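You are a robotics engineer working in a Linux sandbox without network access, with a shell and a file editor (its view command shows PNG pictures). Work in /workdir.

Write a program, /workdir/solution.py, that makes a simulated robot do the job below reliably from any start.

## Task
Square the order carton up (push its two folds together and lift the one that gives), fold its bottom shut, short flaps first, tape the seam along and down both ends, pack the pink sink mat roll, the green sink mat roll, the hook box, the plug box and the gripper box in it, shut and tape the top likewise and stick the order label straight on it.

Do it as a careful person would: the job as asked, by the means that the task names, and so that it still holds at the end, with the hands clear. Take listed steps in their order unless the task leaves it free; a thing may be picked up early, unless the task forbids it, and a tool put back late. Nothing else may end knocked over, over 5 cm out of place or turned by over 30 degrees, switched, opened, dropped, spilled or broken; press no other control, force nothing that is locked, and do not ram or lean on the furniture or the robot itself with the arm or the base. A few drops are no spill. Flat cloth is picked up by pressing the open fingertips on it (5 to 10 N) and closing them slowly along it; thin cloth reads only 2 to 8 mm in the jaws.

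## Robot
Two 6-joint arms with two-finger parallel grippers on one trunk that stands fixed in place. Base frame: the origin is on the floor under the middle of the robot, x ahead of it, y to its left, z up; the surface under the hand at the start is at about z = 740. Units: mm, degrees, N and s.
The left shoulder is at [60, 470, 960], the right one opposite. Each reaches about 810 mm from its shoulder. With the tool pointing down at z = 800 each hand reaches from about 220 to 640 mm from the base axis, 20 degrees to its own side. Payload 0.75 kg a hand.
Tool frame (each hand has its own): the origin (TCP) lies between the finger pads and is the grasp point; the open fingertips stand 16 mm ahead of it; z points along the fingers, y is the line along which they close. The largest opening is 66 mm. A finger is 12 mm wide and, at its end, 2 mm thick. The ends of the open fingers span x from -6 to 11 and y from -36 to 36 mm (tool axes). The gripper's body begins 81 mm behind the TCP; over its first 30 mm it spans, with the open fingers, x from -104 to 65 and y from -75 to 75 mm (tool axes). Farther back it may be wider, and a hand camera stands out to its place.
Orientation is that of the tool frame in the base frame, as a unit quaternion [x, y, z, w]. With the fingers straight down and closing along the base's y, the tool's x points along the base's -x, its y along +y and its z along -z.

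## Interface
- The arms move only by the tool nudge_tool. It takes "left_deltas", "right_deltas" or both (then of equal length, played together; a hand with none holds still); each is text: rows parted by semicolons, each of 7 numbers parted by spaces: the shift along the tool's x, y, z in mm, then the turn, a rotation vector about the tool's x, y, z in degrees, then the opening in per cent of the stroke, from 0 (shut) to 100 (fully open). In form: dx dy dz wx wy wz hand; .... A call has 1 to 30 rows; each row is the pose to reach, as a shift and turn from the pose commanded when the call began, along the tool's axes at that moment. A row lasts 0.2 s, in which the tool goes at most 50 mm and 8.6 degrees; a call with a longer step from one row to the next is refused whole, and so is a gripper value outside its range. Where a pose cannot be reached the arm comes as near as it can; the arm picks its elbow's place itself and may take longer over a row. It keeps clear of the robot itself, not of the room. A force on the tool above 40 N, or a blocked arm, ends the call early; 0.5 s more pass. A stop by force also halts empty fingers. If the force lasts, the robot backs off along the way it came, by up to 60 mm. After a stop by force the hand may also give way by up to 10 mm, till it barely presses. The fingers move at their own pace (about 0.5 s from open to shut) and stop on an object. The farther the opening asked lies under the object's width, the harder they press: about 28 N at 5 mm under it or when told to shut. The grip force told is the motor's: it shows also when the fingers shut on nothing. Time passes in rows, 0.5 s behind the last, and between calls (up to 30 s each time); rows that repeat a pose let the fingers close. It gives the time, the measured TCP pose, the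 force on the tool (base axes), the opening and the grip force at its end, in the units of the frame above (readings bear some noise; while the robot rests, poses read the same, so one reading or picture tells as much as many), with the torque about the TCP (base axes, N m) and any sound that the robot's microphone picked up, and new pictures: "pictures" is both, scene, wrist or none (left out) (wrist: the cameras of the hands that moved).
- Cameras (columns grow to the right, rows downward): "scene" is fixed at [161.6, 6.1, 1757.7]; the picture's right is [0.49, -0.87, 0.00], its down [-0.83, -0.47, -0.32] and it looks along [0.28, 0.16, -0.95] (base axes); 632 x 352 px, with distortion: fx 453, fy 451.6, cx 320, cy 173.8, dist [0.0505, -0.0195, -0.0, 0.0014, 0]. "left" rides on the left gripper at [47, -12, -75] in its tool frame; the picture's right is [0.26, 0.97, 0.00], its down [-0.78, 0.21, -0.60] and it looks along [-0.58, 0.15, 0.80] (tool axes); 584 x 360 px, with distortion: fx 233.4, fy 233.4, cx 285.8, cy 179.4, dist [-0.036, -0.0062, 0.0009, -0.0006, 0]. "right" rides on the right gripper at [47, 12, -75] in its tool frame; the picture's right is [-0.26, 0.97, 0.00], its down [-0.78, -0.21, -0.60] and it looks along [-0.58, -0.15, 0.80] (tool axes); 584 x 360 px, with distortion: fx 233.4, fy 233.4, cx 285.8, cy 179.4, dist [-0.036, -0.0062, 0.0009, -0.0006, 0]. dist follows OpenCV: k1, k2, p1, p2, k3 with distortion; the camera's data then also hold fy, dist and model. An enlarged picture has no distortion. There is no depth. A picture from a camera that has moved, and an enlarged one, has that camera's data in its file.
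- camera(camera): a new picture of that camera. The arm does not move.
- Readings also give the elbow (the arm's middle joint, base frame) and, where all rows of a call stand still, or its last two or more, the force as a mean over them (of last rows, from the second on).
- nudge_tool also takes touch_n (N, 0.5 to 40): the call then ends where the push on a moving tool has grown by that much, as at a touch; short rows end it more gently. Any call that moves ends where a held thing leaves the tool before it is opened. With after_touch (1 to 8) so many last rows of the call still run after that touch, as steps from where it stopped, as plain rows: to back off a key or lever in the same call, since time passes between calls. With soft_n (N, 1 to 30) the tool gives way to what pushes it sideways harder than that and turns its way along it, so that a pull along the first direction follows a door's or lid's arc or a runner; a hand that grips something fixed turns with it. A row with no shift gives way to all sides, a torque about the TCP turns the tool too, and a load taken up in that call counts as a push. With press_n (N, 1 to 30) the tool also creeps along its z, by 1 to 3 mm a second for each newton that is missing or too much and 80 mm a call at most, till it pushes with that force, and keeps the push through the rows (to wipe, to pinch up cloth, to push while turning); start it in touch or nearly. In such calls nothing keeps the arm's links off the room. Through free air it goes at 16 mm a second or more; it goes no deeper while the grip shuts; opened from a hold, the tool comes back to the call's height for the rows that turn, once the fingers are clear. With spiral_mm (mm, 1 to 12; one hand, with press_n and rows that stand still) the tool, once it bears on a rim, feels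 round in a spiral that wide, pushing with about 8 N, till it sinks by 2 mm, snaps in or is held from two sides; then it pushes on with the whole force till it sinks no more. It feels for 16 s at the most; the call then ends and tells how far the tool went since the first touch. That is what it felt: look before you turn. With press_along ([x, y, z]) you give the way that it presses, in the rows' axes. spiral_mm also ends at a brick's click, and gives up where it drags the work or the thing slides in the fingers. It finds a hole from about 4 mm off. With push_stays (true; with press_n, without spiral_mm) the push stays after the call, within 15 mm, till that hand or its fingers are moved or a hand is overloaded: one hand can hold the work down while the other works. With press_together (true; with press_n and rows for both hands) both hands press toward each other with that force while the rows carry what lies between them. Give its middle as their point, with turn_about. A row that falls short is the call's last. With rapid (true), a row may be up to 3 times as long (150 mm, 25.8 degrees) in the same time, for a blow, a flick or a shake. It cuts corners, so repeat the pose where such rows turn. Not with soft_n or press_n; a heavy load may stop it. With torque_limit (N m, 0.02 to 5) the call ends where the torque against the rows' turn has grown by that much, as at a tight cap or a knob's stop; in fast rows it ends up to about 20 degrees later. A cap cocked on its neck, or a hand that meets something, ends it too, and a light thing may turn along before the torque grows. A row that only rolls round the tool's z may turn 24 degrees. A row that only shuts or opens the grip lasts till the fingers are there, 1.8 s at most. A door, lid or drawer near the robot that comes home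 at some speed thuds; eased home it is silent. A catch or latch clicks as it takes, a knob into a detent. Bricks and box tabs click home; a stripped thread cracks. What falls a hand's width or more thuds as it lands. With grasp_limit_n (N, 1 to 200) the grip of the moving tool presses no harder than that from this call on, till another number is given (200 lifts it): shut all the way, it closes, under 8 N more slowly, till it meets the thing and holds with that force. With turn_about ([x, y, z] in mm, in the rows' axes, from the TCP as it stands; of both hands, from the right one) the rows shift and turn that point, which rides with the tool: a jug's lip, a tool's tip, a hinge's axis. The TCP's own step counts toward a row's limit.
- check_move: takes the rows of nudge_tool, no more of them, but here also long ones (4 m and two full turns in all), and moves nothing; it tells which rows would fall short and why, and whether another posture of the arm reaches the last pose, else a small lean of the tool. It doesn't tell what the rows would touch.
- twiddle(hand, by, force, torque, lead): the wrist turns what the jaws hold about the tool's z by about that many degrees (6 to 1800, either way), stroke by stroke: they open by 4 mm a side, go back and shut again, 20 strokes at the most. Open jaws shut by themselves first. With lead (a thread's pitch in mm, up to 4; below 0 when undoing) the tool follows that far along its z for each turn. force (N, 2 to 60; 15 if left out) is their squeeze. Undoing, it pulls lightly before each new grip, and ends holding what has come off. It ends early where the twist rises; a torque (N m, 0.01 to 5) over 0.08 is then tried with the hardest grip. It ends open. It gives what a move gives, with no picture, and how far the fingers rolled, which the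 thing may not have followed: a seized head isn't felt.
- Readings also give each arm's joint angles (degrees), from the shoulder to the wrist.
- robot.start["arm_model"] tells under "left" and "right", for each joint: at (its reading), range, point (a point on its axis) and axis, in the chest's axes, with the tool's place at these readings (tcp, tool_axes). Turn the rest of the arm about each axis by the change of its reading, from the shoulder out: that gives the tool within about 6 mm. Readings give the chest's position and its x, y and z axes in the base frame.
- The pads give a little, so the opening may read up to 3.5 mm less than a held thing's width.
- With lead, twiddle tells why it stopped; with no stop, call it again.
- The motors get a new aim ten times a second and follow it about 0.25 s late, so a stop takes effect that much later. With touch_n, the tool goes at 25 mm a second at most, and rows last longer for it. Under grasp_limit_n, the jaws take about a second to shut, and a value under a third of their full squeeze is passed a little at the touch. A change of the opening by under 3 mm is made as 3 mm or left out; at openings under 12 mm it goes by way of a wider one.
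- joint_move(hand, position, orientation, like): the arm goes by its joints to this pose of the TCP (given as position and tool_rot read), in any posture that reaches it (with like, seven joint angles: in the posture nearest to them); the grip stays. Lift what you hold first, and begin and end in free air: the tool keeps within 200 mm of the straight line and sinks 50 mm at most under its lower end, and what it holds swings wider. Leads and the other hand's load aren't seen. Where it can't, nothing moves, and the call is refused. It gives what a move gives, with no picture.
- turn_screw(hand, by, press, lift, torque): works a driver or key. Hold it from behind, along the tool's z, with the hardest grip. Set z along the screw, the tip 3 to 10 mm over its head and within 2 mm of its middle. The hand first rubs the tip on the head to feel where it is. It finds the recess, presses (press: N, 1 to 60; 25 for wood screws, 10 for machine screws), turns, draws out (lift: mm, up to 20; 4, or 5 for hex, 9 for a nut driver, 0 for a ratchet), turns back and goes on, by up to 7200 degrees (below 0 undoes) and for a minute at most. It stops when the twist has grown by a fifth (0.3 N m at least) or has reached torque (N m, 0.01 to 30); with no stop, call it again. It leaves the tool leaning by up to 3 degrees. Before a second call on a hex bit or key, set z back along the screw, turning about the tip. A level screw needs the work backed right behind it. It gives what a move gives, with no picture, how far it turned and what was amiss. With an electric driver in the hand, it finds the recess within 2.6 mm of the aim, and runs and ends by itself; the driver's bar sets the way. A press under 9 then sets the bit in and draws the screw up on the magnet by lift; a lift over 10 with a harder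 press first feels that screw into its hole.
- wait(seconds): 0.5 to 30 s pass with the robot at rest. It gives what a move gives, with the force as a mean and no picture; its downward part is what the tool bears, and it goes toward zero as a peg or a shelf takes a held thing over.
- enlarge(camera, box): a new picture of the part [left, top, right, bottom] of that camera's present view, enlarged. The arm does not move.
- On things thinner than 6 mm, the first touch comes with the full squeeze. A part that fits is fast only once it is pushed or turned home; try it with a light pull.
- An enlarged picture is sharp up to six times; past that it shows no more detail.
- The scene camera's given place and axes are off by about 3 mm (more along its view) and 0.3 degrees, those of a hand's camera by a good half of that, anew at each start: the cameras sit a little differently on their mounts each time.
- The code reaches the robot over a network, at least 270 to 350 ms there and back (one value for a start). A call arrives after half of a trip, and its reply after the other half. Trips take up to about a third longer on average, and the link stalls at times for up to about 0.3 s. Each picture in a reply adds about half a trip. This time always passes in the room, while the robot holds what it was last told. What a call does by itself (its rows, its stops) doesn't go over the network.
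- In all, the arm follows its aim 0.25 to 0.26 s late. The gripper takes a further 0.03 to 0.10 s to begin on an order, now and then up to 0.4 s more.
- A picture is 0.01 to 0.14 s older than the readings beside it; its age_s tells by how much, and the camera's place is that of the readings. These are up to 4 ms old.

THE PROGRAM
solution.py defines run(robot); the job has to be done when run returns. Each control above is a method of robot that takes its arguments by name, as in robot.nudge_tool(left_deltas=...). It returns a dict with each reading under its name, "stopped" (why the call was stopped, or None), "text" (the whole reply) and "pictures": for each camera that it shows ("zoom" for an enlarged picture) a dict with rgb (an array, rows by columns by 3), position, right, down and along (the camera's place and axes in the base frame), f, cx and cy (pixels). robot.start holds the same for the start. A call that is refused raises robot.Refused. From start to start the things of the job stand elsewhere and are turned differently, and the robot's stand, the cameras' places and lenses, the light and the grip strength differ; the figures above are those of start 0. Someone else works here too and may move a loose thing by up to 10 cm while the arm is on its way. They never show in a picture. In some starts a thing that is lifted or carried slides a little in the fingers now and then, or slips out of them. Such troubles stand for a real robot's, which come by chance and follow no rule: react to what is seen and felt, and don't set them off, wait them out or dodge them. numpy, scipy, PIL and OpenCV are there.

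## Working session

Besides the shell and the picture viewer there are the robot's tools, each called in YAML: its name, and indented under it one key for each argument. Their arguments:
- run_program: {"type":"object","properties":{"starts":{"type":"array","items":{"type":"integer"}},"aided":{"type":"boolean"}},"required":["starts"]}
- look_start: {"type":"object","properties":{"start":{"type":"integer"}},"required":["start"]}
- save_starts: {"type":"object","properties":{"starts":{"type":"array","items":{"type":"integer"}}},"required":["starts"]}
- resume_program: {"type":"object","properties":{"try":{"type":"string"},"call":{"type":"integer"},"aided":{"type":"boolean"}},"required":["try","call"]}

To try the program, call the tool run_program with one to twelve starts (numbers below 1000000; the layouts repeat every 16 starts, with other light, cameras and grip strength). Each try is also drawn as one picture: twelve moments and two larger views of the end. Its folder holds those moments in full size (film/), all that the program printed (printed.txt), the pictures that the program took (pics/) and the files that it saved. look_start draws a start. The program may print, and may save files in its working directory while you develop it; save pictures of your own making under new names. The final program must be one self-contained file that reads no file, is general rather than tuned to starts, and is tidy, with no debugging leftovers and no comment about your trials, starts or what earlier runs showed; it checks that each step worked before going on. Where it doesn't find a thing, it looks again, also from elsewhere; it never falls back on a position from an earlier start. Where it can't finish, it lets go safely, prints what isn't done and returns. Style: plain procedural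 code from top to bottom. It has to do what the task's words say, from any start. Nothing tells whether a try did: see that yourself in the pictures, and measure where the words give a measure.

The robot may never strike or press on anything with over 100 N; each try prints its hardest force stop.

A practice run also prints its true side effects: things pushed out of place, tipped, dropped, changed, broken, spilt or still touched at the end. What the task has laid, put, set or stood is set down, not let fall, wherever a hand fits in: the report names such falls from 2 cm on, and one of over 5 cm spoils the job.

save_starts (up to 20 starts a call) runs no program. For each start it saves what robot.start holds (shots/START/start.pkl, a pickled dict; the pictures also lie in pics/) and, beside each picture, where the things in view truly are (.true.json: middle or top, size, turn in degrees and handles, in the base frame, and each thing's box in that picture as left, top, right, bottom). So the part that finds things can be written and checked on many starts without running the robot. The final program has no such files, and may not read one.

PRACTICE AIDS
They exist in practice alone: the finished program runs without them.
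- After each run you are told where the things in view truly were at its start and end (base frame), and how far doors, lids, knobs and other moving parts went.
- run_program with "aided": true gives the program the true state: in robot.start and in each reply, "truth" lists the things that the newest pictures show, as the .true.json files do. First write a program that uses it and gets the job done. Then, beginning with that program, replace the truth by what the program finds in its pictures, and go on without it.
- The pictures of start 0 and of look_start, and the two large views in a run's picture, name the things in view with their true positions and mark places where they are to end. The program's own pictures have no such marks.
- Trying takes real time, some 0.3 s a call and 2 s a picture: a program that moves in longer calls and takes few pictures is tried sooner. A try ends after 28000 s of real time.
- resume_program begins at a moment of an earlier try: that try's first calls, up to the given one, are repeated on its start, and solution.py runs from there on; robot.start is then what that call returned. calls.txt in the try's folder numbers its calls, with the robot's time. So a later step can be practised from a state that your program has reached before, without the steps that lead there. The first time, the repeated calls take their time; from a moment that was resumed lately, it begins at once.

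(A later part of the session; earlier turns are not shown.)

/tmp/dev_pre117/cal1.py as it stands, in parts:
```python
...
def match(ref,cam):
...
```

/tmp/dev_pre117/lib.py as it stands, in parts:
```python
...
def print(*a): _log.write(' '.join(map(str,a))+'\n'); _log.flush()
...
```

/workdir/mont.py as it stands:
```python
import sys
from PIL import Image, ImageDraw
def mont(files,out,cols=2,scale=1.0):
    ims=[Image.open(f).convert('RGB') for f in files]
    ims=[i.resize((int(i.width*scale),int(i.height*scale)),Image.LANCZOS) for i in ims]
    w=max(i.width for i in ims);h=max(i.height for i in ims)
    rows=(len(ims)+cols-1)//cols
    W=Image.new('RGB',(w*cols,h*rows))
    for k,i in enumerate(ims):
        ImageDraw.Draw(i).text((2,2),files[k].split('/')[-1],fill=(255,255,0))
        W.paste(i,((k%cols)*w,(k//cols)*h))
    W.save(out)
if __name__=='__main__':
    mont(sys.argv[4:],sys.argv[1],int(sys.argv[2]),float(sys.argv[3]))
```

run_program:
  starts: [0,3,5,6,10,11]

```text
start 0: the program ran to its end; ended at 1439 s after 509 calls; force stops 1, the hardest at 59 N; side effects: order hook on the floor; picture: runs/118_start0/film.png
truly, at the start (base frame, mm): sink mat roll middle [434.0, 317.0, 760.0], turned -169.0 degrees; order carton inside top [395.0, 120.0, 828.0], turned -90.0 degrees; sink mat roll middle [459.0, 410.0, 760.0], turned 176.0 degrees; hook box middle [349.0, -274.0, 757.0], turned 10.0 degrees; plug box middle [463.0, -256.0, 757.0], turned -83.0 degrees; gripper box middle [543.0, -245.0, 755.0], turned 88.0 degrees; order label middle [657.0, 324.0, 815.0], turned -77.0 degrees; order carton left bottom flap middle [350.0, 155.0, 749.0], turned to 0.0 degrees (shut 90.0, open 0.0); order carton back bottom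 flap middle [346.0, -50.0, 752.0], turned to 0.0 degrees (shut 90.0, open 0.0); order carton left wall middle [440.0, 155.0, 749.0], turned to 2.0 degrees (shut 90.0, open 0.0); order carton front bottom flap middle [346.0, 120.0, 742.0], turned to 0.0 degrees (shut 90.0, open 0.0); order carton back wall middle [440.0, -50.0, 752.0], turned to 178.0 degrees (shut 90.0, open 0.0); order carton left top flap middle [530.0, 155.0, 749.0], turned to 0.0 degrees (shut 90.0, open 0.0); order carton front top flap middle [534.0, 120.0, 742.0], turned to 0.0 degrees (shut 90.0, open 0.0); order carton back top flap middle [534.0, -50.0, 752.0], turned to 0.0 degrees (shut 90.0, open 0.0); stock tape roll middle [430.0, 530.0, 764.0], turned -90.0 degrees
truly, at the end (base frame, mm): order carton middle [441.0, 121.0, 742.0], turned -91.0 degrees; sink mat roll middle [434.0, 317.0, 760.0], turned -169.0 degrees; order carton inside top [397.0, 122.0, 828.0], turned -91.0 degrees; sink mat roll middle [459.0, 410.0, 760.0], turned 176.0 degrees; hook box middle [257.0, -332.0, 17.0], turned 161.0 degrees; plug box middle [357.0, -200.0, 757.0], turned -44.0 degrees; gripper box middle [548.0, -210.0, 755.0], turned 53.0 degrees; order label middle [657.0, 324.0, 815.0], turned -77.0 degrees; door lever middle [139.0, 672.0, 1021.0], turned to -0.0 degrees (shut 0.0, open 40.0); stock tape roll middle [430.0, 530.0, 764.0], turned -90.0 degrees; red tape gun middle [469.0, -405.0, 769.0], turned 0.0 degrees
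truly, parts that move: order carton left bottom flap turns from 90 (shut) to 0 (open) degrees: 0 at the start, 0 to 0 on the way, 0 at the end; order carton back bottom flap turns from 90 (shut) to 0 (open) degrees: 0 at the start, 0 to 0 on the way, 0 at the end; order carton left wall turns from 90 (shut) to 0 (open) degrees: 2 at the start, 2 to 2 on the way, 2 at the end; order carton front bottom flap turns from 90 (shut) to 0 (open) degrees: 0 at the start, 0 to 0 on the way, 0 at the end; order carton back wall turns from 90 (shut) to 0 (open) degrees: 178 at the start, 178 to 178 on the way, 178 at the end; order carton left top flap turns from 90 (shut) to 0 (open) degrees: 0 at the start, 0 to 0 on the way, 0 at the end; order carton front top flap turns from 90 (shut) to 0 (open) degrees: 0 at the start, 0 to 0 on the way, 0 at the end; order carton back top flap turns from 90 (shut) to 0 (open) degrees: 0 at the start, 0 to 0 on the way, 0 at the end
drop 10 839
  rest overturned [ 518. -507.  162.   -5.    3.    1.] 185
  rest overturned [ 525. -535.  155.   -5.    2.   -1.] 276
  rest overturned [ 336. -418.    1.   -7.    1.   -3.] 382
  rest on its upper edge [ 332. -506.   11.    2.   -0.    0.] 477
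  rest flat [ 386. -457.  -28.   -3.    0.   -2.] 568
  drift [-3.  1.  2.]
drop 40 830
  rest flat [ 423. -333.  -25.   -3.    0.    1.] 704
  drift [1. 1. 1.]
drop 10 923
  rest overturned [ 743. -413.  200.   -6.    2.   -0.] 841
  hook
  rest overturned [ 638. -438.  213.    9.   -5.    5.] 921
  hook
  rest overturned [ 570. -447.  254.   -6.    4.   -3.] 1006
  rest overturned [ 341. -402.   -2.   -6.   -1.   -4.] 1109
  rest overturned [ 351. -371.   -7.  -10.    3.   -3.] 1195
  rest on its upper edge [ 338. -492.    2.    8.   -3.   -0.] 1289
  rest flat [ 378. -446.  -38.   -3.    1.   -1.] 1380
  drift [-4.  4.  2.]

start 3: the program ran to its end; ended at 1491 s after 515 calls; force stops 1, the hardest at 67 N; side effects: none; picture: runs/118_start3/film.png
truly, at the start (base frame, mm): sink mat roll middle [410.0, 310.0, 760.0], turned 0.0 degrees; order carton inside top [395.0, 120.0, 828.0], turned -90.0 degrees; sink mat roll middle [410.0, 385.0, 760.0], turned 0.0 degrees; hook box middle [295.0, -224.0, 757.0], turned 79.0 degrees; plug box middle [440.0, -230.0, 757.0], turned 0.0 degrees; gripper box middle [561.0, -235.0, 755.0], turned -12.0 degrees; order label middle [620.0, 330.0, 815.0], turned -90.0 degrees; order carton back bottom flap middle [346.0, -50.0, 752.0], turned to 0.0 degrees (shut 90.0, open 0.0); order carton left bottom flap middle [350.0, 155.0, 749.0], turned to 0.0 degrees (shut 90.0, open 0.0); order carton front bottom flap middle [346.0, 120.0, 742.0], turned to 0.0 degrees (shut 90.0, open 0.0); order carton back wall middle [440.0, -50.0, 752.0], turned to 178.0 degrees (shut 90.0, open 0.0); order carton left wall middle [440.0, 155.0, 749.0], turned to 2.0 degrees (shut 90.0, open 0.0); order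 carton left top flap middle [530.0, 155.0, 749.0], turned to 0.0 degrees (shut 90.0, open 0.0); order carton back top flap middle [534.0, -50.0, 752.0], turned to 0.0 degrees (shut 90.0, open 0.0); order carton front top flap middle [534.0, 120.0, 742.0], turned to 0.0 degrees (shut 90.0, open 0.0); red tape gun middle [458.0, -358.0, 769.0], turned 5.0 degrees
truly, at the end (base frame, mm): order carton middle [440.0, 120.0, 742.0], turned -90.0 degrees; sink mat roll middle [410.0, 310.0, 760.0], turned 0.0 degrees; order carton inside top [395.0, 120.0, 828.0], turned -90.0 degrees; sink mat roll middle [410.0, 385.0, 760.0], turned 0.0 degrees; hook box middle [295.0, -224.0, 757.0], turned 79.0 degrees; plug box middle [440.0, -230.0, 757.0], turned 0.0 degrees; gripper box middle [561.0, -235.0, 755.0], turned -12.0 degrees; order label middle [620.0, 330.0, 815.0], turned -90.0 degrees; door lever middle [139.0, 672.0, 1021.0], turned to -0.0 degrees (shut 0.0, open 40.0); stock tape roll middle [430.0, 530.0, 764.0], turned -90.0 degrees; red tape gun middle [458.0, -359.0, 769.0], turned -1.0 degrees
truly, parts that move: order carton back bottom flap turns from 90 (shut) to 0 (open) degrees: 0 at the start, 0 to 0 on the way, 0 at the end; order carton left bottom flap turns from 90 (shut) to 0 (open) degrees: 0 at the start, 0 to 0 on the way, 0 at the end; order carton front bottom flap turns from 90 (shut) to 0 (open) degrees: 0 at the start, 0 to 0 on the way, 0 at the end; order carton back wall turns from 90 (shut) to 0 (open) degrees: 178 at the start, 178 to 178 on the way, 178 at the end; order carton left wall turns from 90 (shut) to 0 (open) degrees: 2 at the start, 2 to 2 on the way, 2 at the end; order carton left top flap turns from 90 (shut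) to 0 (open) degrees: 0 at the start, 0 to 0 on the way, 0 at the end; order carton back top flap turns from 90 (shut) to 0 (open) degrees: 0 at the start, 0 to 0 on the way, 0 at the end; order carton front top flap turns from 90 (shut) to 0 (open) degrees: 0 at the start, 0 to 0 on the way, 0 at the end
drop 10 839
  rest on its upper edge [ 534. -350.  169.   -0.    1.    0.] 190
  rest on its upper edge [ 343. -428.    7.   13.   -4.   -0.] 296
  rest flat [ 381. -412.  -19.   -0.   -0.   -2.] 387
  drift [-1. -0.  1.]
drop 40 830
  rest on its upper edge [ 535. -355.  188.    1.    0.    0.] 522
  rest on its upper edge [ 368. -470.   28.    4.   -1.   -0.] 628
  rest flat [ 384. -406.  -27.   -3.    1.   -2.] 720
  drift [-2.  0.  1.]
drop 10 923
  rest overturned [ 647. -390.  208.   -5.    2.   -0.] 860
  hook
  rest overturned [ 552. -442.  208.   -4.    3.   -1.] 945
  rest overturned [ 388. -496.   50.   -6.    3.   -0.] 1052
  rest overturned [ 361. -477.   43.   -5.    2.   -2.] 1139
  rest on its nose [ 433. -429.    4.  -15.   12.   -7.] 1238
  rest on its nose [ 438. -434.    9.  -10.    8.   -8.] 1323
  rest on its upper edge [ 330. -497.   21.    6.   -0.   -1.] 1408
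  drift [-1. -1.  2.]

start 5: the program ran to its end; ended at 604 s after 234 calls; force stops 0; side effects: none; picture: runs/118_start5/film.png
truly, at the start (base frame, mm): sink mat roll middle [510.0, 293.0, 760.0], turned -5.0 degrees; order carton inside top [356.0, 105.0, 828.0], turned -85.0 degrees; sink mat roll middle [503.0, 373.0, 760.0], turned 5.0 degrees; hook box middle [347.0, -226.0, 757.0], turned 8.0 degrees; plug box middle [450.0, -229.0, 757.0], turned 22.0 degrees; gripper box middle [541.0, -266.0, 755.0], turned 25.0 degrees; order label middle [687.0, 328.0, 815.0], turned -90.0 degrees; order carton back bottom flap middle [321.0, -68.0, 752.0], turned to 0.0 degrees (shut 90.0, open 0.0); order carton back wall middle [415.0, -60.0, 752.0], turned to 178.0 degrees (shut 90.0, open 0.0); order carton left wall middle [398.0, 144.0, 749.0], turned to 2.0 degrees (shut 90.0, open 0.0); order carton left bottom flap middle [308.0, 136.0, 749.0], turned to 0.0 degrees (shut 90.0, open 0.0); order carton front bottom flap middle [307.0, 101.0, 742.0], turned to 0.0 degrees (shut 90.0, open 0.0); order carton left top flap middle [487.0, 151.0, 749.0], turned to 0.0 degrees (shut 90.0, open 0.0); order carton back top flap middle [508.0, -53.0, 752.0], turned to 0.0 degrees (shut 90.0, open 0.0); order carton front top flap middle [494.0, 117.0, 742.0], turned to 0.0 degrees (shut 90.0, open 0.0); stock tape roll middle [430.0, 530.0, 764.0], turned -90.0 degrees
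truly, at the end (base frame, mm): order carton middle [402.0, 112.0, 742.0], turned -86.0 degrees; sink mat roll middle [510.0, 293.0, 760.0], turned -5.0 degrees; order carton inside top [357.0, 109.0, 828.0], turned -86.0 degrees; sink mat roll middle [503.0, 373.0, 760.0], turned 5.0 degrees; hook box middle [334.0, -205.0, 757.0], turned 2.0 degrees; plug box middle [463.0, -220.0, 757.0], turned 41.0 degrees; gripper box middle [553.0, -249.0, 755.0], turned 46.0 degrees; order label middle [687.0, 328.0, 815.0], turned -90.0 degrees; door lever middle [139.0, 672.0, 1021.0], turned to -0.0 degrees (shut 0.0, open 40.0); stock tape roll middle [430.0, 530.0, 764.0], turned -90.0 degrees
truly, parts that move: order carton back bottom flap turns from 90 (shut) to 0 (open) degrees: 0 at the start, 0 to 0 on the way, 0 at the end; order carton back wall turns from 90 (shut) to 0 (open) degrees: 178 at the start, 178 to 178 on the way, 178 at the end; order carton left wall turns from 90 (shut) to 0 (open) degrees: 2 at the start, 2 to 2 on the way, 2 at the end; order carton left bottom flap turns from 90 (shut) to 0 (open) degrees: 0 at the start, 0 to 0 on the way, 0 at the end; order carton front bottom flap turns from 90 (shut) to 0 (open) degrees: 0 at the start, 0 to 0 on the way, 0 at the end; order carton left top flap turns from 90 (shut) to 0 (open) degrees: 0 at the start, 0 to 0 on the way, 0 at the end; order carton back top flap turns from 90 (shut) to 0 (open) degrees: 0 at the start, 0 to 0 on the way, 0 at the end; order carton front top flap turns from 90 (shut) to 0 (open) degrees: 0 at the start, 0 to 0 on the way, 0 at the end
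drop 10 839
  rest flat [ 502. -308.  169.   -0.   -1.   -2.] 188
  rest flat [ 357. -437.    7.    3.   -2.   -5.] 299
  drift [-1.  0.  2.]
drop 40 830
  rest flat [ 409. -506.   29.    2.   -2.   -1.] 434
  drift [-1. -1. -1.]
drop 10 923
  rest overturned [ 780. -392.  216.   -5.    1.    0.] 572
  hook
TROUBLE the tape gun has fallen out of reach

start 6: the program ran to its end; ended at 1015 s after 369 calls; force stops 0; side effects: none; picture: runs/118_start6/film.png
truly, at the start (base frame, mm): sink mat roll middle [372.0, 313.0, 760.0], turned -173.0 degrees; order carton inside top [395.0, 120.0, 828.0], turned -90.0 degrees; sink mat roll middle [410.0, 385.0, 760.0], turned 0.0 degrees; hook box middle [345.0, -230.0, 757.0], turned 0.0 degrees; plug box middle [440.0, -230.0, 757.0], turned 0.0 degrees; gripper box middle [530.0, -230.0, 755.0], turned 0.0 degrees; order label middle [620.0, 330.0, 815.0], turned -90.0 degrees; order carton left bottom flap middle [350.0, 155.0, 749.0], turned to 0.0 degrees (shut 90.0, open 0.0); order carton left wall middle [440.0, 155.0, 749.0], turned to 2.0 degrees (shut 90.0, open 0.0); order carton front bottom flap middle [346.0, 120.0, 742.0], turned to 0.0 degrees (shut 90.0, open 0.0); order carton back bottom flap middle [346.0, -50.0, 752.0], turned to 0.0 degrees (shut 90.0, open 0.0); order carton left top flap middle [530.0, 155.0, 749.0], turned to 0.0 degrees (shut 90.0, open 0.0); order carton front top flap middle [534.0, 120.0, 742.0], turned to 0.0 degrees (shut 90.0, open 0.0); order carton back wall middle [440.0, -50.0, 752.0], turned to 178.0 degrees (shut 90.0, open 0.0); label feeder middle [646.0, 330.0, 777.0], turned -90.0 degrees; order carton back top flap middle [534.0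, -50.0, 752.0], turned to 0.0 degrees (shut 90.0, open 0.0)
truly, at the end (base frame, mm): order carton middle [441.0, 128.0, 742.0], turned -91.0 degrees; sink mat roll middle [372.0, 313.0, 760.0], turned -173.0 degrees; order carton inside top [397.0, 128.0, 828.0], turned -91.0 degrees; sink mat roll middle [410.0, 385.0, 760.0], turned 0.0 degrees; hook box middle [304.0, -229.0, 757.0], turned -2.0 degrees; plug box middle [434.0, -189.0, 757.0], turned -5.0 degrees; gripper box middle [556.0, -203.0, 755.0], turned -29.0 degrees; order label middle [620.0, 330.0, 815.0], turned -90.0 degrees; door lever middle [139.0, 672.0, 1021.0], turned to -0.0 degrees (shut 0.0, open 40.0); stock tape roll middle [430.0, 530.0, 764.0], turned -90.0 degrees; red tape gun middle [463.0, -357.0, 769.0], turned 4.0 degrees
truly, parts that move: order carton left bottom flap turns from 90 (shut) to 0 (open) degrees: 0 at the start, 0 to 0 on the way, 0 at the end; order carton left wall turns from 90 (shut) to 0 (open) degrees: 2 at the start, 2 to 2 on the way, 2 at the end; order carton front bottom flap turns from 90 (shut) to 0 (open) degrees: 0 at the start, 0 to 0 on the way, 0 at the end; order carton back bottom flap turns from 90 (shut) to 0 (open) degrees: 0 at the start, 0 to 0 on the way, 0 at the end; order carton left top flap turns from 90 (shut) to 0 (open) degrees: 0 at the start, 0 to 0 on the way, 0 at the end; order carton front top flap turns from 90 (shut) to 0 (open) degrees: 0 at the start, 0 to 0 on the way, 0 at the end; order carton back wall turns from 90 (shut) to 0 (open) degrees: 178 at the start, 178 to 178 on the way, 178 at the end; order carton back top flap turns from 90 (shut) to 0 (open) degrees: 0 at the start, 0 to 0 on the way, 0 at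 the end
drop 10 839
  rest on its nose [ 476. -357.  129.    1.    3.    3.] 190
  rest on its nose [ 362. -429.  363.   -6.    2.    1.] 298
  rest flat [ 353. -485.   42.   -2.    1.   -4.] 392
  drift [ 1. -1.  0.]
drop 40 830
  rest flat [ 420. -429.   71.    5.   -2.   -2.] 530
  rest flat [ 343. -425.    1.    2.   -1.   -3.] 626
  drift [-2.  2.  1.]
drop 10 923
  rest flat [ 595. -242.  195.   17.   -4.   -6.] 765
  hook
  rest flat [ 497. -282.  184.   -1.    1.    0.] 851
  rest flat [ 362. -466.   22.    6.   -3.   -3.] 958
  drift [-0. -1.  0.]

start 10: the program ran to its end; ended at 557 s after 205 calls; force stops 0; side effects: none; picture: runs/118_start10/film.png
truly, at the start (base frame, mm): order carton middle [437.0, 93.0, 742.0], turned -95.0 degrees; sink mat roll middle [448.0, 290.0, 760.0], turned -10.0 degrees; order carton inside top [393.0, 97.0, 828.0], turned -95.0 degrees; sink mat roll middle [461.0, 385.0, 760.0], turned 14.0 degrees; hook box middle [349.0, -243.0, 757.0], turned -4.0 degrees; plug box middle [450.0, -241.0, 757.0], turned -7.0 degrees; gripper box middle [528.0, -228.0, 755.0], turned 0.0 degrees; order label middle [642.0, 360.0, 815.0], turned -96.0 degrees; order carton left bottom flap middle [350.0, 135.0, 749.0], turned to 0.0 degrees (shut 90.0, open 0.0); order carton left wall middle [440.0, 128.0, 749.0], turned to 2.0 degrees (shut 90.0, open 0.0); order carton back bottom flap middle [330.0, -69.0, 752.0], turned to 0.0 degrees (shut 90.0, open 0.0); order carton front bottom flap middle [344.0, 100.0, 742.0], turned to 0.0 degrees (shut 90.0, open 0.0); order carton back wall middle [424.0, -76.0, 752.0], turned to 178.0 degrees (shut 90.0, open 0.0); order carton left top flap middle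 [530.0, 121.0, 749.0], turned to 0.0 degrees (shut 90.0, open 0.0); stock tape roll middle [430.0, 530.0, 764.0], turned -90.0 degrees; order carton front top flap middle [531.0, 86.0, 742.0], turned to 0.0 degrees (shut 90.0, open 0.0)
truly, at the end (base frame, mm): order carton middle [437.0, 93.0, 742.0], turned -95.0 degrees; sink mat roll middle [448.0, 290.0, 760.0], turned -10.0 degrees; order carton inside top [393.0, 97.0, 828.0], turned -95.0 degrees; sink mat roll middle [461.0, 385.0, 760.0], turned 14.0 degrees; hook box middle [349.0, -243.0, 757.0], turned -4.0 degrees; plug box middle [450.0, -241.0, 757.0], turned -7.0 degrees; gripper box middle [528.0, -228.0, 755.0], turned 0.0 degrees; order label middle [642.0, 360.0, 815.0], turned -96.0 degrees; door lever middle [139.0, 672.0, 1021.0], turned to -0.0 degrees (shut 0.0, open 40.0); stock tape roll middle [430.0, 530.0, 764.0], turned -90.0 degrees
truly, parts that move: order carton left bottom flap turns from 90 (shut) to 0 (open) degrees: 0 at the start, 0 to 0 on the way, 0 at the end; order carton left wall turns from 90 (shut) to 0 (open) degrees: 2 at the start, 2 to 2 on the way, 2 at the end; order carton back bottom flap turns from 90 (shut) to 0 (open) degrees: 0 at the start, 0 to 0 on the way, 0 at the end; order carton front bottom flap turns from 90 (shut) to 0 (open) degrees: 0 at the start, 0 to 0 on the way, 0 at the end; order carton back wall turns from 90 (shut) to 0 (open) degrees: 178 at the start, 178 to 178 on the way, 178 at the end; order carton left top flap turns from 90 (shut) to 0 (open) degrees: 0 at the start, 0 to 0 on the way, 0 at the end; order carton front top flap turns from 90 (shut) to 0 (open) degrees: 0 at the start, 0 to 0 on the way, 0 at the end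; door lever turns from 0 (shut) to 40 (open) degrees: -0 at the start, -0 to -0 on the way, -0 at the end
drop 10 839
  rest on its upper edge [ 554. -372.  179.   -2.    0.    1.] 192
  rest on its upper edge [ 353. -447.   18.    6.   -2.    0.] 297
  rest flat [ 408. -412.  -53.   -2.    0.   -0.] 390
  drift [-5.  3.  2.]
drop 40 830
  rest overturned [ 673. -453.  -14.   12.  -11.    6.] 531
  hook
TROUBLE the tape gun has fallen out of reach

start 11: the program ran to its end; ended at 1107 s after 408 calls; force stops 0; side effects: order gun on the floor; picture: runs/118_start11/film.png
truly, at the start (base frame, mm): sink mat roll middle [519.0, 307.0, 760.0], turned -176.0 degrees; order carton inside top [412.0, 128.0, 828.0], turned -99.0 degrees; sink mat roll middle [452.0, 393.0, 760.0], turned -2.0 degrees; hook box middle [375.0, -235.0, 757.0], turned -18.0 degrees; plug box middle [500.0, -243.0, 757.0], turned 11.0 degrees; gripper box middle [581.0, -220.0, 755.0], turned -1.0 degrees; order label middle [717.0, 344.0, 815.0], turned -72.0 degrees; order carton back bottom flap middle [337.0, -33.0, 752.0], turned to 0.0 degrees (shut 90.0, open 0.0); order carton back wall middle [430.0, -47.0, 752.0], turned to 178.0 degrees (shut 90.0, open 0.0); order carton back top flap middle [522.0, -62.0, 752.0], turned to 0.0 degrees (shut 90.0, open 0.0); order carton left bottom flap middle [373.0, 169.0, 749.0], turned to 0.0 degrees (shut 90.0, open 0.0); order carton front bottom flap middle [363.0, 135.0, 742.0], turned to 0.0 degrees (shut 90.0, open 0.0); order carton left wall middle [462.0, 155.0, 749.0], turned to 2.0 degrees (shut 90.0, open 0.0); order carton left top flap middle [550.0, 141.0, 749.0], turned to 0.0 degrees (shut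 90.0, open 0.0); order carton front top flap middle [549.0, 106.0, 742.0], turned to 0.0 degrees (shut 90.0, open 0.0); red tape gun middle [536.0, -372.0, 769.0], turned 5.0 degrees
truly, at the end (base frame, mm): order carton middle [456.0, 121.0, 742.0], turned -99.0 degrees; sink mat roll middle [519.0, 307.0, 760.0], turned -176.0 degrees; order carton inside top [412.0, 128.0, 828.0], turned -99.0 degrees; sink mat roll middle [452.0, 393.0, 760.0], turned -2.0 degrees; hook box middle [375.0, -235.0, 757.0], turned -18.0 degrees; plug box middle [501.0, -242.0, 757.0], turned 11.0 degrees; gripper box middle [581.0, -220.0, 755.0], turned -1.0 degrees; order label middle [717.0, 344.0, 815.0], turned -72.0 degrees; door lever middle [189.0, 672.0, 1021.0], turned to -0.0 degrees (shut 0.0, open 40.0); stock tape roll middle [480.0, 530.0, 764.0], turned -90.0 degrees; door middle [-100.0, 672.0, 999.0], turned to 0.0 degrees (shut 0.0, open 100.0)
truly, parts that move: order carton back bottom flap turns from 90 (shut) to 0 (open) degrees: 0 at the start, 0 to 0 on the way, 0 at the end; order carton back wall turns from 90 (shut) to 0 (open) degrees: 178 at the start, 178 to 178 on the way, 178 at the end; order carton back top flap turns from 90 (shut) to 0 (open) degrees: 0 at the start, 0 to 0 on the way, 0 at the end; order carton left bottom flap turns from 90 (shut) to 0 (open) degrees: 0 at the start, 0 to 0 on the way, 0 at the end; order carton front bottom flap turns from 90 (shut) to 0 (open) degrees: 0 at the start, 0 to 0 on the way, 0 at the end; order carton left wall turns from 90 (shut) to 0 (open) degrees: 2 at the start, 2 to 2 on the way, 2 at the end; order carton left top flap turns from 90 (shut) to 0 (open) degrees: 0 at the start,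 0 to 0 on the way, 0 at the end; order carton front top flap turns from 90 (shut) to 0 (open) degrees: 0 at the start, 0 to 0 on the way, 0 at the end
drop 10 839
  rest overturned [ 499. -485.  168.    1.    1.   -1.] 187
  rest overturned [ 502. -504.  168.   -5.    2.   -1.] 280
  rest overturned [ 341. -428.   13.   -4.   -0.   -6.] 386
  rest on its upper edge [ 419. -466.    5.    1.   -0.   -0.] 480
  rest flat [ 454. -431.  -24.   -0.   -0.   -2.] 571
  drift [-3.  2.  1.]
drop 40 830
  rest flat [ 379. -411.  -20.   -4.    1.   -2.] 709
  drift [-1.  1.  2.]
drop 10 923
  rest overturned [ 701. -453.  211.   -8.    1.   -0.] 849
  hook
  rest overturned [ 619. -506.  226.   -1.   -4.   -3.] 932
  hook
  rest None None 1014
TROUBLE the tape gun was not found
```

```bash
cd /workdir; cat /tmp/o0 /tmp/o1 | grep -v '^ ' | awk '{printf "%s:%s ", $1, $4$5$6}'; echo; for k in 0 3; do grep -v "nudge_tool$\|camera$\|enlarge$\|wait$" runs/118_start$k/calls.txt | head; done; sed -n 1,3p runs/118_start0/calls.txt; python3 - <<'E'
import re
for k in (0,3):
    L=[l.split() for l in open(f'/workdir/runs/118_start{k}/calls.txt') if re.match(r'\d+ ',l)]
    t=[float(l[1]) for l in L]
    print(k,[ (L[i][0],t[i],round(t[i]-t[i-1],1)) for i in range(1,len(L)) if t[i]-t[i-1]>25])
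E
python3 mont.py /tmp/m.png 4 0.7 runs/118_start0/film/*.png
```

```text
0:onitsnose 2:overturned33 4:onitsupper 6:onitsupper 8:overturned48 10:onitsnose 12:overturned36 14:flat122 16:flat69 1:overturned133 3:flat76 5:onitsupper 7:flat96 9:flat61 11:flat39 13:onitslower 15:onitslower 17:onitsupper 
1 0.9 s nudge_tool
2 5.4 s nudge_tool
3 5.7 s enlarge
0 [('81', 221.5, 36.2), ('108', 312.0, 35.9), ('139', 414.9, 33.2), ('169', 510.1, 33.0), ('197', 598.4, 30.4), ('261', 734.0, 30.2), ('324', 870.4, 29.3), ('348', 955.1, 33.7), ('372', 1040.7, 35.2), ('403', 1142.4, 33.2), ('431', 1228.3, 33.5), ('461', 1322.1, 32.9), ('490', 1410.5, 30.3)]
3 [('80', 226.0, 35.9), ('111', 328.9, 32.9), ('138', 417.1, 30.4), ('199', 555.4, 33.5), ('229', 660.6, 33.1), ('257', 750.8, 30.3), ('319', 893.3, 33.7), ('343', 977.0, 32.2), ('374', 1084.9, 33.4), ('402', 1172.2, 33.5), ('432', 1270.3, 32.3), ('460', 1355.5, 32.3), ('487', 1440.7, 33.1)]
```

View /tmp/m.png

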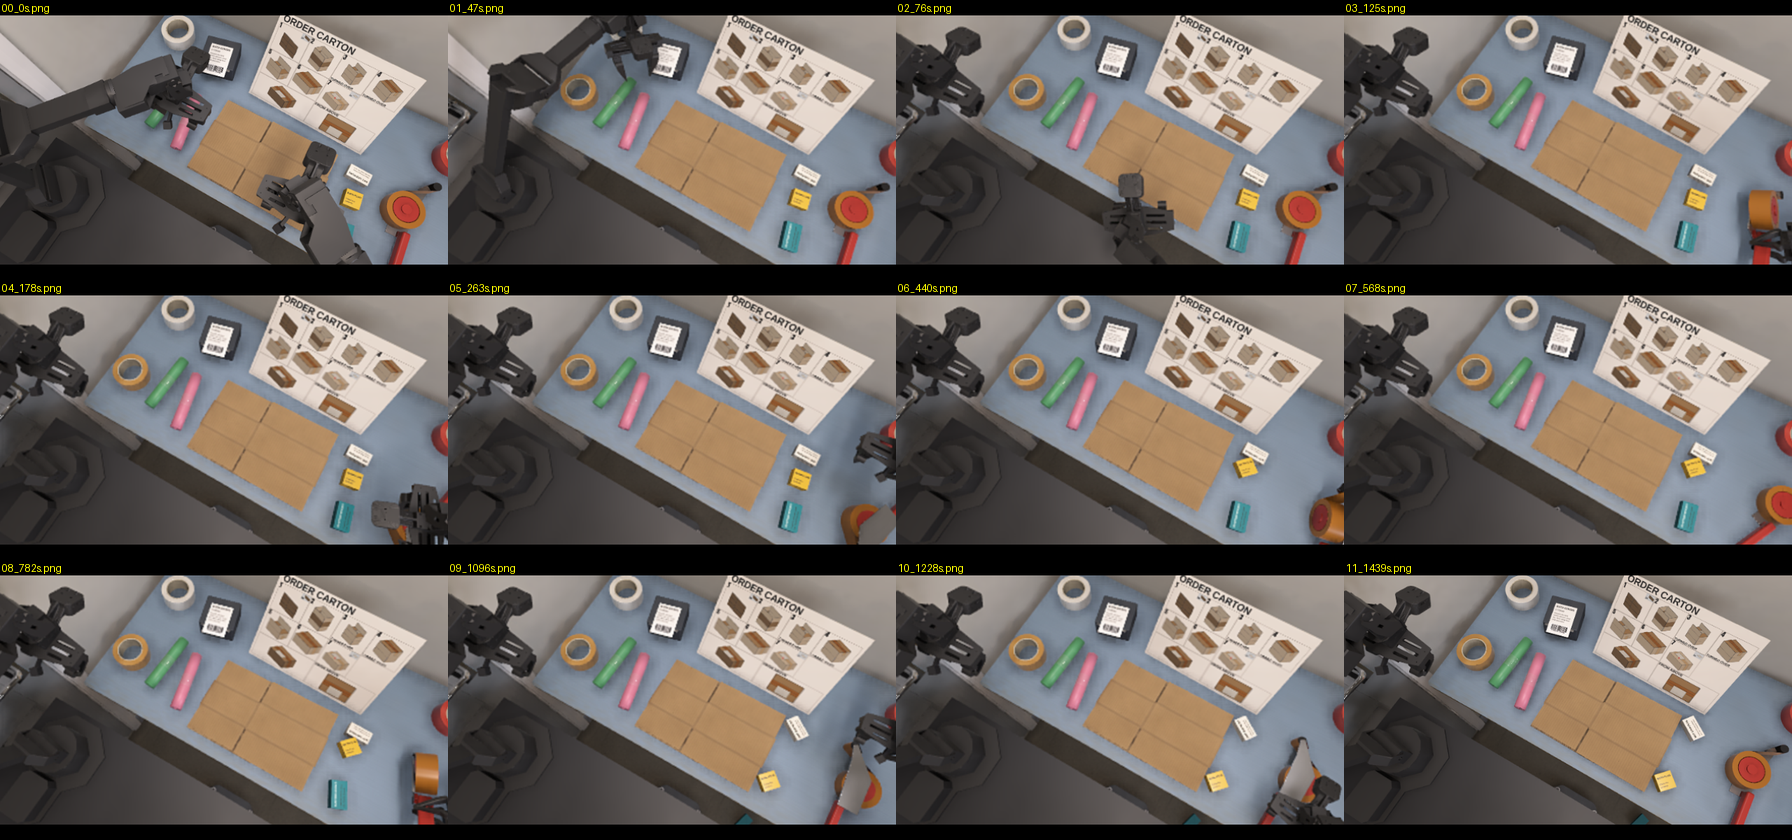

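```bash
cd /workdir && grep -n "def hook_gun" -A48 dev/tape.py && grep -n "def lay_gun_flat" -A45 dev/tape.py && python3 mk.py /tmp/s.py && awk 'length>120{print FILENAME": "FNR": "length}' /tmp/s.py; cat mk.py | tail -30
```

```text
187:def hook_gun(rest, place):
188-    """Put the shut fingers behind the gun's roll, and draw it nearer."""
189-    centre, axes = gun_resting(rest, place)
190-    ahead = turn(Z, place[2]) @ X
191-    behind = centre + axes @ (GUN_HUB * A(1, 1, 0)) - 85 * ahead
192-    out = unit((behind - S['shoulder']['right']) * A(1, 1, 0))
193-    hooks = [tip(behind, frame(sin(lean) * out - cos(lean) * Z, ahead), 0) for lean in (0, 8, 16, 24)]
194-    hooks = [hook for hook in hooks if shortfall('right', *hook[:2]) < 8]
195-    require(hooks and ahead @ out < -0.3, 'the tape gun has fallen out of reach')
196-    p, R, _ = hooks[0]
197-    go('right', *swing('right', up(hooks[0], 110)), step=40, fix=1)
198-    go('right', (p, R), (p + 135 * ahead, R), (p + 115 * ahead, R), step=10, give=0)
199-    go('right', up(at('right'), 110), step=15, give=0)
200-
201-
202-def right_gun(rest, place, astray):
203-    """Take the handle from above; draw the gun home and tip it over an edge, or first turn it round in the open."""
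204-    def held(place, angle, flip):
205-        axes = turn(Z, place[2])
206-        pivot, rolled = A(*place[:2], TABLE + place[3]) + edge * axes[:, 1], axes @ turn(X, angle)
207-        return pivot + rolled @ A(-10, -edge, high + 5), rolled @ frame(A(sin(5), 0, -cos(5)), flip * X)
208-
209-    high, edge, angle, aside = GUN_RESTS[rest][2:]
210-    if abs(astray) < 60:
211-        stops = [(gun_handle(S['gun home'], aside), a) for a in np.linspace(0, angle, 5)]
212-    else:
213-        stops = [(gun_handle(A(460, -390, place[2] - a)), 0) for a in np.linspace(0, np.clip(astray, -160, 160), 11)]
214-    ways = [[held(*stop, flip) for stop in [(place, 0)] + stops] for flip in (-1, 1)]
215-    way = min(ways, key=lambda way: max(strain('right', *w) for w in way))
216-    if shortfall('right', *way[0]) > 10:
217-        return hook_gun(rest, place)
218-    go('right', *swing('right', up((*way[0], 100), 90)), step=40, fix=1)
219-    go('right', up(way[0], 30), step=15, fix=1)
220-    go('right', way[0], step=10, give=0)
221-    grip('right', 0)
222-    T('handle', hands='right')
223-    if holds_gun():
224-        go('right', *way[1:], step=8, deg=3, give=0)
225-    grip('right', 90)
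226-    go('right', back(at('right'), 60), up(back(at('right'), 60), 90), step=12, give=0)
227-
228-
229-def lay_gun_flat():
230-    """Bring the gun back onto its side plate and its usual way round, if it has come down otherwise."""
231-    for _ in range(7):
232-        rest, place = see_rest()
233-        if rest is None:
234-            return
235-        astray = wrap(place[2] - S['gun home'][2] - 70) + 70
229:def lay_gun_flat():
230-    """Bring the gun back onto its side plate and its usual way round, if it has come down otherwise."""
231-    for _ in range(7):
232-        rest, place = see_rest()
233-        if rest is None:
234-            return
235-        astray = wrap(place[2] - S['gun home'][2] - 70) + 70
236-        if rest == 'flat' and abs(astray) < 60 and place[3] < 12:
237-            return
238-        right_gun(rest, place, astray)
239-    park('right')
240-
241-
242-def grasp_gun():
243-    """Close the fingers on the handle of the lying gun; gives the gun's place."""
244-    S['grasp'], S['gun offset'], S['seat'] = np.zeros((3, 5))
245-    for _ in range(3):
246-        place = hover('tape gun', 'right', lambda place, rise: up(gun_rolled(place, 0, 90), rise + 10))
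247-        go('right', gun_rolled(place, 0), step=10, fix=1)
248-        grip('right', 0)
249-        T('gun')
250-        if holds_gun():
251-            return place
252-        release_gun()
253-        park('right')
254-    raise Trouble('the tape gun was missed')
255-
256-
257-def sits_well():
258-    along, _, out, swivel, _ = S['grasp']
259-    return S['grasp known'] and along > -32 and abs(out) < 13 and abs(swivel - 6) < 13
260-
261-
262-def take_gun():
263-    """Lift the gun, anew if it slips or does not sit well, and bring it above the far wall."""
264-    for last in (False, False, False, True):
265-        place = grasp_gun()
266-        if S['gun drift'] is not None:
267-            S['gun home'], S['gun drift'] = place + S['gun drift'], None
268-        roll_gun(place, GUN_ROLL)
269-        if holds_gun():
270-            go('right', up(gun_rolled(place, GUN_ROLL[-1]), 70), gun_beside(), step=20, deg=5)
271-        T('gun up')
272-        if not holds_gun():
273-            leave_gun()
274-            continue
undefined set()
unused top ['run'] []
2000 lines; 1 long
/tmp/s.py: 764: 123
import ast,sys,builtins
src=open('dev/head.py').read()+''.join(open(f'dev/{f}.py').read() for f in open('dev/parts').read().split() if f!='main')+open('dev/final.py').read()
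DEBUG={'T','LOOK','ck','flaps','snap','hcam','WALL'}
def debug(n):
    if isinstance(n,ast.Expr) and isinstance(n.value,ast.Call) and isinstance(n.value.func,ast.Name):
        f=n.value.func.id
        return f in DEBUG or (f=='print' and isinstance(n.value.args[0],ast.Constant) and n.value.args[0].value in('REACH','MISS','STOP'))
    return isinstance(n,ast.If) and not n.orelse and all(map(debug,n.body))
drop=set()
for n in ast.walk(ast.parse(src)):
    if isinstance(n,ast.stmt) and debug(n): drop|=set(range(n.lineno,n.end_lineno+1))
out=''.join(l for k,l in enumerate(src.splitlines(True),1) if k not in drop)
t=ast.parse(out); defs=set(dir(builtins))
for n in ast.walk(t):
    if isinstance(n,(ast.FunctionDef,ast.ClassDef)): defs.add(n.name)
    elif isinstance(n,ast.Name) and isinstance(n.ctx,ast.Store): defs.add(n.id)
    elif isinstance(n,ast.arg): defs.add(n.arg)
    elif isinstance(n,ast.alias): defs.add((n.asname or n.name).split('.')[0])
    elif isinstance(n,ast.ExceptHandler) and n.name: defs.add(n.name)
loads={n.id for n in ast.walk(t) if isinstance(n,ast.Name) and isinstance(n.ctx,ast.Load)}
print('undefined',loads-defs)
print('unused top',[n.name for n in t.body if isinstance(n,ast.FunctionDef) and n.name not in loads],
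      [x.id for n in t.body if isinstance(n,ast.Assign) for x in ast.walk(n) if isinstance(x,ast.Name) and isinstance(x.ctx,ast.Store) and x.id not in loads])
for f in t.body:
    if isinstance(f,ast.FunctionDef):
        ld={n.id for n in ast.walk(f) if isinstance(n,ast.Name) and isinstance(n.ctx,ast.Load)}
        un={n.id for n in ast.walk(f) if isinstance(n,ast.Name) and isinstance(n.ctx,ast.Store)}|{n.arg for n in ast.walk(f) if isinstance(n,ast.arg)}
        if un-ld-{'_'}: print('unused in',f.name,un-ld-{'_'})
open(sys.argv[1] if len(sys.argv)>1 else 'solution.py','w').write(out)
print(len(out.splitlines()),'lines;',sum(len(l)>120 for l in out.splitlines()),'long')
```

```bash
cd /workdir && sed -n 758,768p /tmp/s.py; sed -n 1,186p dev/tape.py
```

```text
def candidates(name, cam, high=None):
    """Where this picture has patches of the thing's colour and about its size, the likeliest first."""
    tint, size, height = THINGS[name]
    side, out = 1 if 'roll' in name or name == 'label' else -1, []
    patches = sorted(blobs(cam, tint, TABLE + (high or height)), key=lambda patch: norm(patch[1] - size[:2] - size[2] / 4))
    for centre, sides, yaw in patches:
        fitting = (sides > 0.4 * size[:2]).all() and (sides < size[:2] + 12 + 1.8 * size[2]).all()
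        on_its_side = 220 < centre[0] < 800 and -80 < side * centre[1] < 600
        if fitting and on_its_side and all(norm(centre - other[:2]) > 15 for other in out):


# ---------------------------------------------------------------- taping

# The gun's axes: from the handle to the roller, from the roller to the blade, and up as it lies.
HELD = turn(Y, -10) @ np.diag([-1.0, 1, -1])
GUN_GRIP, GUN_MASS = A(-195, 33, -11), A(-120, 45, 0)
ROLLER = -HELD @ GUN_GRIP


def gun_in_hand(seat):
    """The gun's roller and axes in the tool frame; `seat` is how far it has slid, swivelled and pried the jaws."""
    turned = turn(Z, seat[4]) @ turn(Y, seat[3])
    return seat[:3] + turned @ ROLLER, turned @ HELD


def gun_pose(roller, axes, *opening):
    R = axes @ (turn(Y, S['seat'][3]) @ HELD).T
    return (A(roller) - R @ gun_in_hand(S['seat'])[0], R, *opening)


def roller():
    p, R = pose('right')
    return p + R @ gun_in_hand(S['seat'])[0]


def gun_parts(centre, axes):
    """The rounded handle as two blocks, and the tape on its roll, on its way to the roller and on the roller."""
    return ([solid(centre + axes @ GUN_HANDLE, axes, 126, *size) for size in ((22, 24), (16, 30))]
            + drum(centre + axes @ (GUN_HUB * A(1, 1, 0)), axes, 108, 48)
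            + [solid(centre + axes @ A(-34, 39, 0), axes @ turn(Z, -62), 100, 1, 48)] + drum(centre, axes, 25, 48))


def gun_solids(seat, p, R):
    offset, held = gun_in_hand(seat)
    return gun_parts(p + R @ offset, R @ held)


def gun_tint(rgb):
    return tinted(29, 11, 0.58)(rgb) | THINGS['tape gun'][0](rgb)


def holds_gun():
    return 17 < width('right') < 50


def see_grasp():
    """Measure with the hand's own camera how the gun sits in the fingers; it shifts there a little at every push."""
    require(holds_gun(), 'the tape gun slipped from the fingers')
    p, R = pose('right')
    cams = [{**view('right'), 'hiding': []}]
    fits = [fit(lambda x: (gun_solids(x, p, R)[:2], cams), S['grasp'] + A(0, 0, out, swivel, 0), (12, 2, 15, 10, 6),
                tinted(3, 13, 0.3, bright=0.06), spans=(40, 25, 15, 8, 4)[first:], spacing=2)
            for out, swivel, first in ((0, 0, 3), (0, 0, 0), (30, 0, 0), (0, -20, 0), (0, 20, 0))]
    grasp, found = max(fits, key=lambda f: share(f[1]) - norm(f[0] - S['grasp']) / 300)
    S['grasp known'] = share(found) > 0.45 and width('right') < 30
    if S['grasp known']:
        S['grasp'] = grasp
    S['seat'] = S['grasp'] + S['gun offset']
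    T('note', 'grasp', f1(grasp), i0(found[0]), GUN(cams))


def follow_carton(cams):
    """Take up the shut carton's new place, if these pictures clearly show it elsewhere."""
    known, rest = S['carton'][:3], S['carton'][3:]
    fits = [fit(lambda x: (standing(*x, *rest), cams), known + A(dx, 0, 0), (12, 8, 3), CARDBOARD,
                spans=(40, 25, 15, 8, 4), spacing=8) for dx in (0, -40)]
    seen, found = max(fits, key=lambda f: share(f[1]))
    if share(found) > 0.5 and norm(seen - known) > 7:
        T('note', 'carton slid', f1(seen - known), i0(found))
        S['carton'], S['panels'] = np.r_[seen, rest], standing(*seen, *rest)


def see_gun():
    """Measure the grasp and, with the other cameras, how far the gun is off it and whether the carton has slid."""
    see_grasp()
    p, R = pose('right')
    shots = view('scene', (roller() + p) / 2, 150), view('left')
    if norm(roller() - on_seam(100, 0, 0)) < 100:
        follow_carton([{**cam, 'hiding': cam['hiding'] + gun_solids(S['seat'], p, R)} for cam in shots])
    cams = [{**cam, 'hiding': cam['hiding'] + S['panels']} for cam in shots]
    offset, found = fit(lambda x: (gun_solids(S['grasp'] + x, p, R), cams), S['gun offset'], (3, 2, 3, 1, 2),
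                        gun_tint, spans=(25, 15, 8, 4), spacing=5)
    T('note', 'offset', f1(offset), i0(found), GUN(cams))
    if share(found) > 0.25:
        S['gun offset'] = np.clip(offset, *np.outer((-1, 1), (10, 8, 10, 3, 4)))
    S['seat'] = S['grasp'] + S['gun offset']


def gun_rolled(place, angle, *opening):
    """The gun rolled up from its place by this angle, with its nose on the table."""
    roller = A(*place[:2], 0) - turn(Z, place[2]) @ GUN_HUB - angle / 2 * X
    roller[2] = TABLE + 12 * sin(angle) + 29 * cos(angle)
    yaw = np.interp(angle, (10, 82), (wrap(place[2] - 60) + 60, -20))
    held = gun_pose(roller, turn(Z, yaw) @ turn(A(cos(25), sin(25), 0), angle), *opening)
    return up(held, max(0, TABLE + 17 - held[0][2]))


def gun_upright(lean, e=X):
    t = np.cross(Z, e)
    return turn(t, -lean) @ np.column_stack([-Z, e, -t])


def gun_beside():
    """The gun on its way, beside the carton and level with its upper side."""
    return gun_pose(A(480, -260, hinge_height()), gun_upright(10))


GUN_ROLL = (8, 20, 35, 50, 66, 82)


def roll_gun(place, angles):
    """Roll the gun up or down about its nose, since it would swivel in the fingers if carried flat.

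    If it has swivelled far, the table turns it back: to follow it, the wrist would have to flip over.
    """
    for angle in angles:
        S['seat'][3] = min(S['seat'][3], 14 + angle / 3)
        weight = -4.5 * Z * min(1, 0.6 + angle / 150) * (angle > 0)
        S['loads']['right']['gun'] = weight, HELD @ (GUN_MASS - GUN_GRIP) * min(1, angle / 62)
        if holds_gun():
            go('right', gun_rolled(place, angle), step=10, deg=4, give=0)
            T('gun roll', angle, hands='right')


def release_gun():
    S['loads']['right'].clear()
    grip('right', 90)
    go('right', up(at('right'), 130), step=15, give=0)


# The ways in which the gun can rest: its roll about its length, how far its nose points up and how high its handle
# lies; then how far left of the handle it is tipped over an edge, by what angle, and how far left of its place.
GUN_RESTS = {'flat': (0, 0, 29, 0, 0, 0), 'overturned': (180, 0, 28, -81, 80, 45),
             'on its lower edge': (90, 6, 20, 29, -40, -43), 'on its upper edge': (-90, 20, 36, -29, 40, 3),
             'on its nose': (-90, -50, 164, -29, 50, 70)}


def gun_resting(rest, place):
    """The roller and axes of a resting gun, from its handle's x, y and yaw and how it is raised and tilted besides."""
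    roll, pitch, high = GUN_RESTS[rest][:3]
    axes = turn(Z, place[2]) @ turn(Y, -pitch - place[4]) @ turn(X, roll + place[5])
    return A(*place[:2], TABLE + high + place[3]) - axes @ GUN_HANDLE, axes


def gun_handle(place, aside=0):
    """The place of the handle's middle when the gun lies flat with its hub at this place."""
    return np.r_[place + turn(Z, place[2]) @ (GUN_HANDLE - GUN_HUB + aside * Y) * A(1, 1, 0), 0, 0, 0]


def see_rest():
    """How the gun rests and where, from all views together."""
    def model(rest, place):
        centre, axes = gun_resting(rest, place)
        parts = gun_parts(centre, axes)
        plate = [solid(centre + axes @ A(u, v, -27.5), axes @ turn(Z, a), *size, 3)
                 for u, v, a, *size in ((-131, 43, 0, 102, 62), (-58, 30, -32, 104, 40))]
        return parts[:8], [{**cam, 'hiding': cam['hiding'] + S['panels'] + parts[8:] + plate} for cam in cams]

    def attempt(rest, guess):
        return rest, *fit(lambda x: model(rest, x), guess, (15, 15, 15, 10, 6, 9), tinted(14, 24, 0.3),
                          spans=(30, 15, 8, 4, 3), spacing=8)

    def score(result):
        """How much of the outline fits, provided that the roll has the colour of this tape."""
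        rest, place, found = result
        centre, axes = gun_resting(rest, place)
        ring = [centre + axes @ (GUN_HUB * A(1, 1, 0) + 46 * turn(Z, a) @ X) for a in range(0, 360, 20)]
        orange = np.mean([sample(mask, project(cam, [ring])) for cam, mask in zip(cams, tape_masks)])
        return found[:, 0].sum() * share(found) ** 3 * min(orange, 0.15)

    park('right')
    cams, fits = list(views('right')), []
    tape_masks = [tinted(29, 11, 0.4)(cam['rgb']).astype(np.float32) for cam in cams]
    for rest, (_, pitch, high, *_) in GUN_RESTS.items():
        handles = [guess for cam in cams for guess in candidates('gun handle', cam, high)[:2]]
        for k, guess in enumerate(handles):
            if all(norm(guess[:2] - other[:2]) > 25 for other in handles[:k]):
                turns = range(0, 360, 180 if pitch > -30 else 60)
                fits += [attempt(rest, np.r_[guess + more * Z, 0, 0, 0]) for more in turns]
    fits = [attempt(rest, place * A(1, 1, 1, 0, 0, 0) + A(0, 0, 0, raised, 0, 0))
            for rest, place, _ in sorted(fits, key=score)[-5:] for raised in (0, 30)] + fits
    T('note', 'rests', [(r, i0(x), round(float(share(f)), 2), int(f[:, 0].sum())) for r, x, f in sorted(fits, key=score)[::-1]], LIES())
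    return max((f for f in fits if share(f[2]) > 0.45), key=score, default=(None, None))[:2]
```

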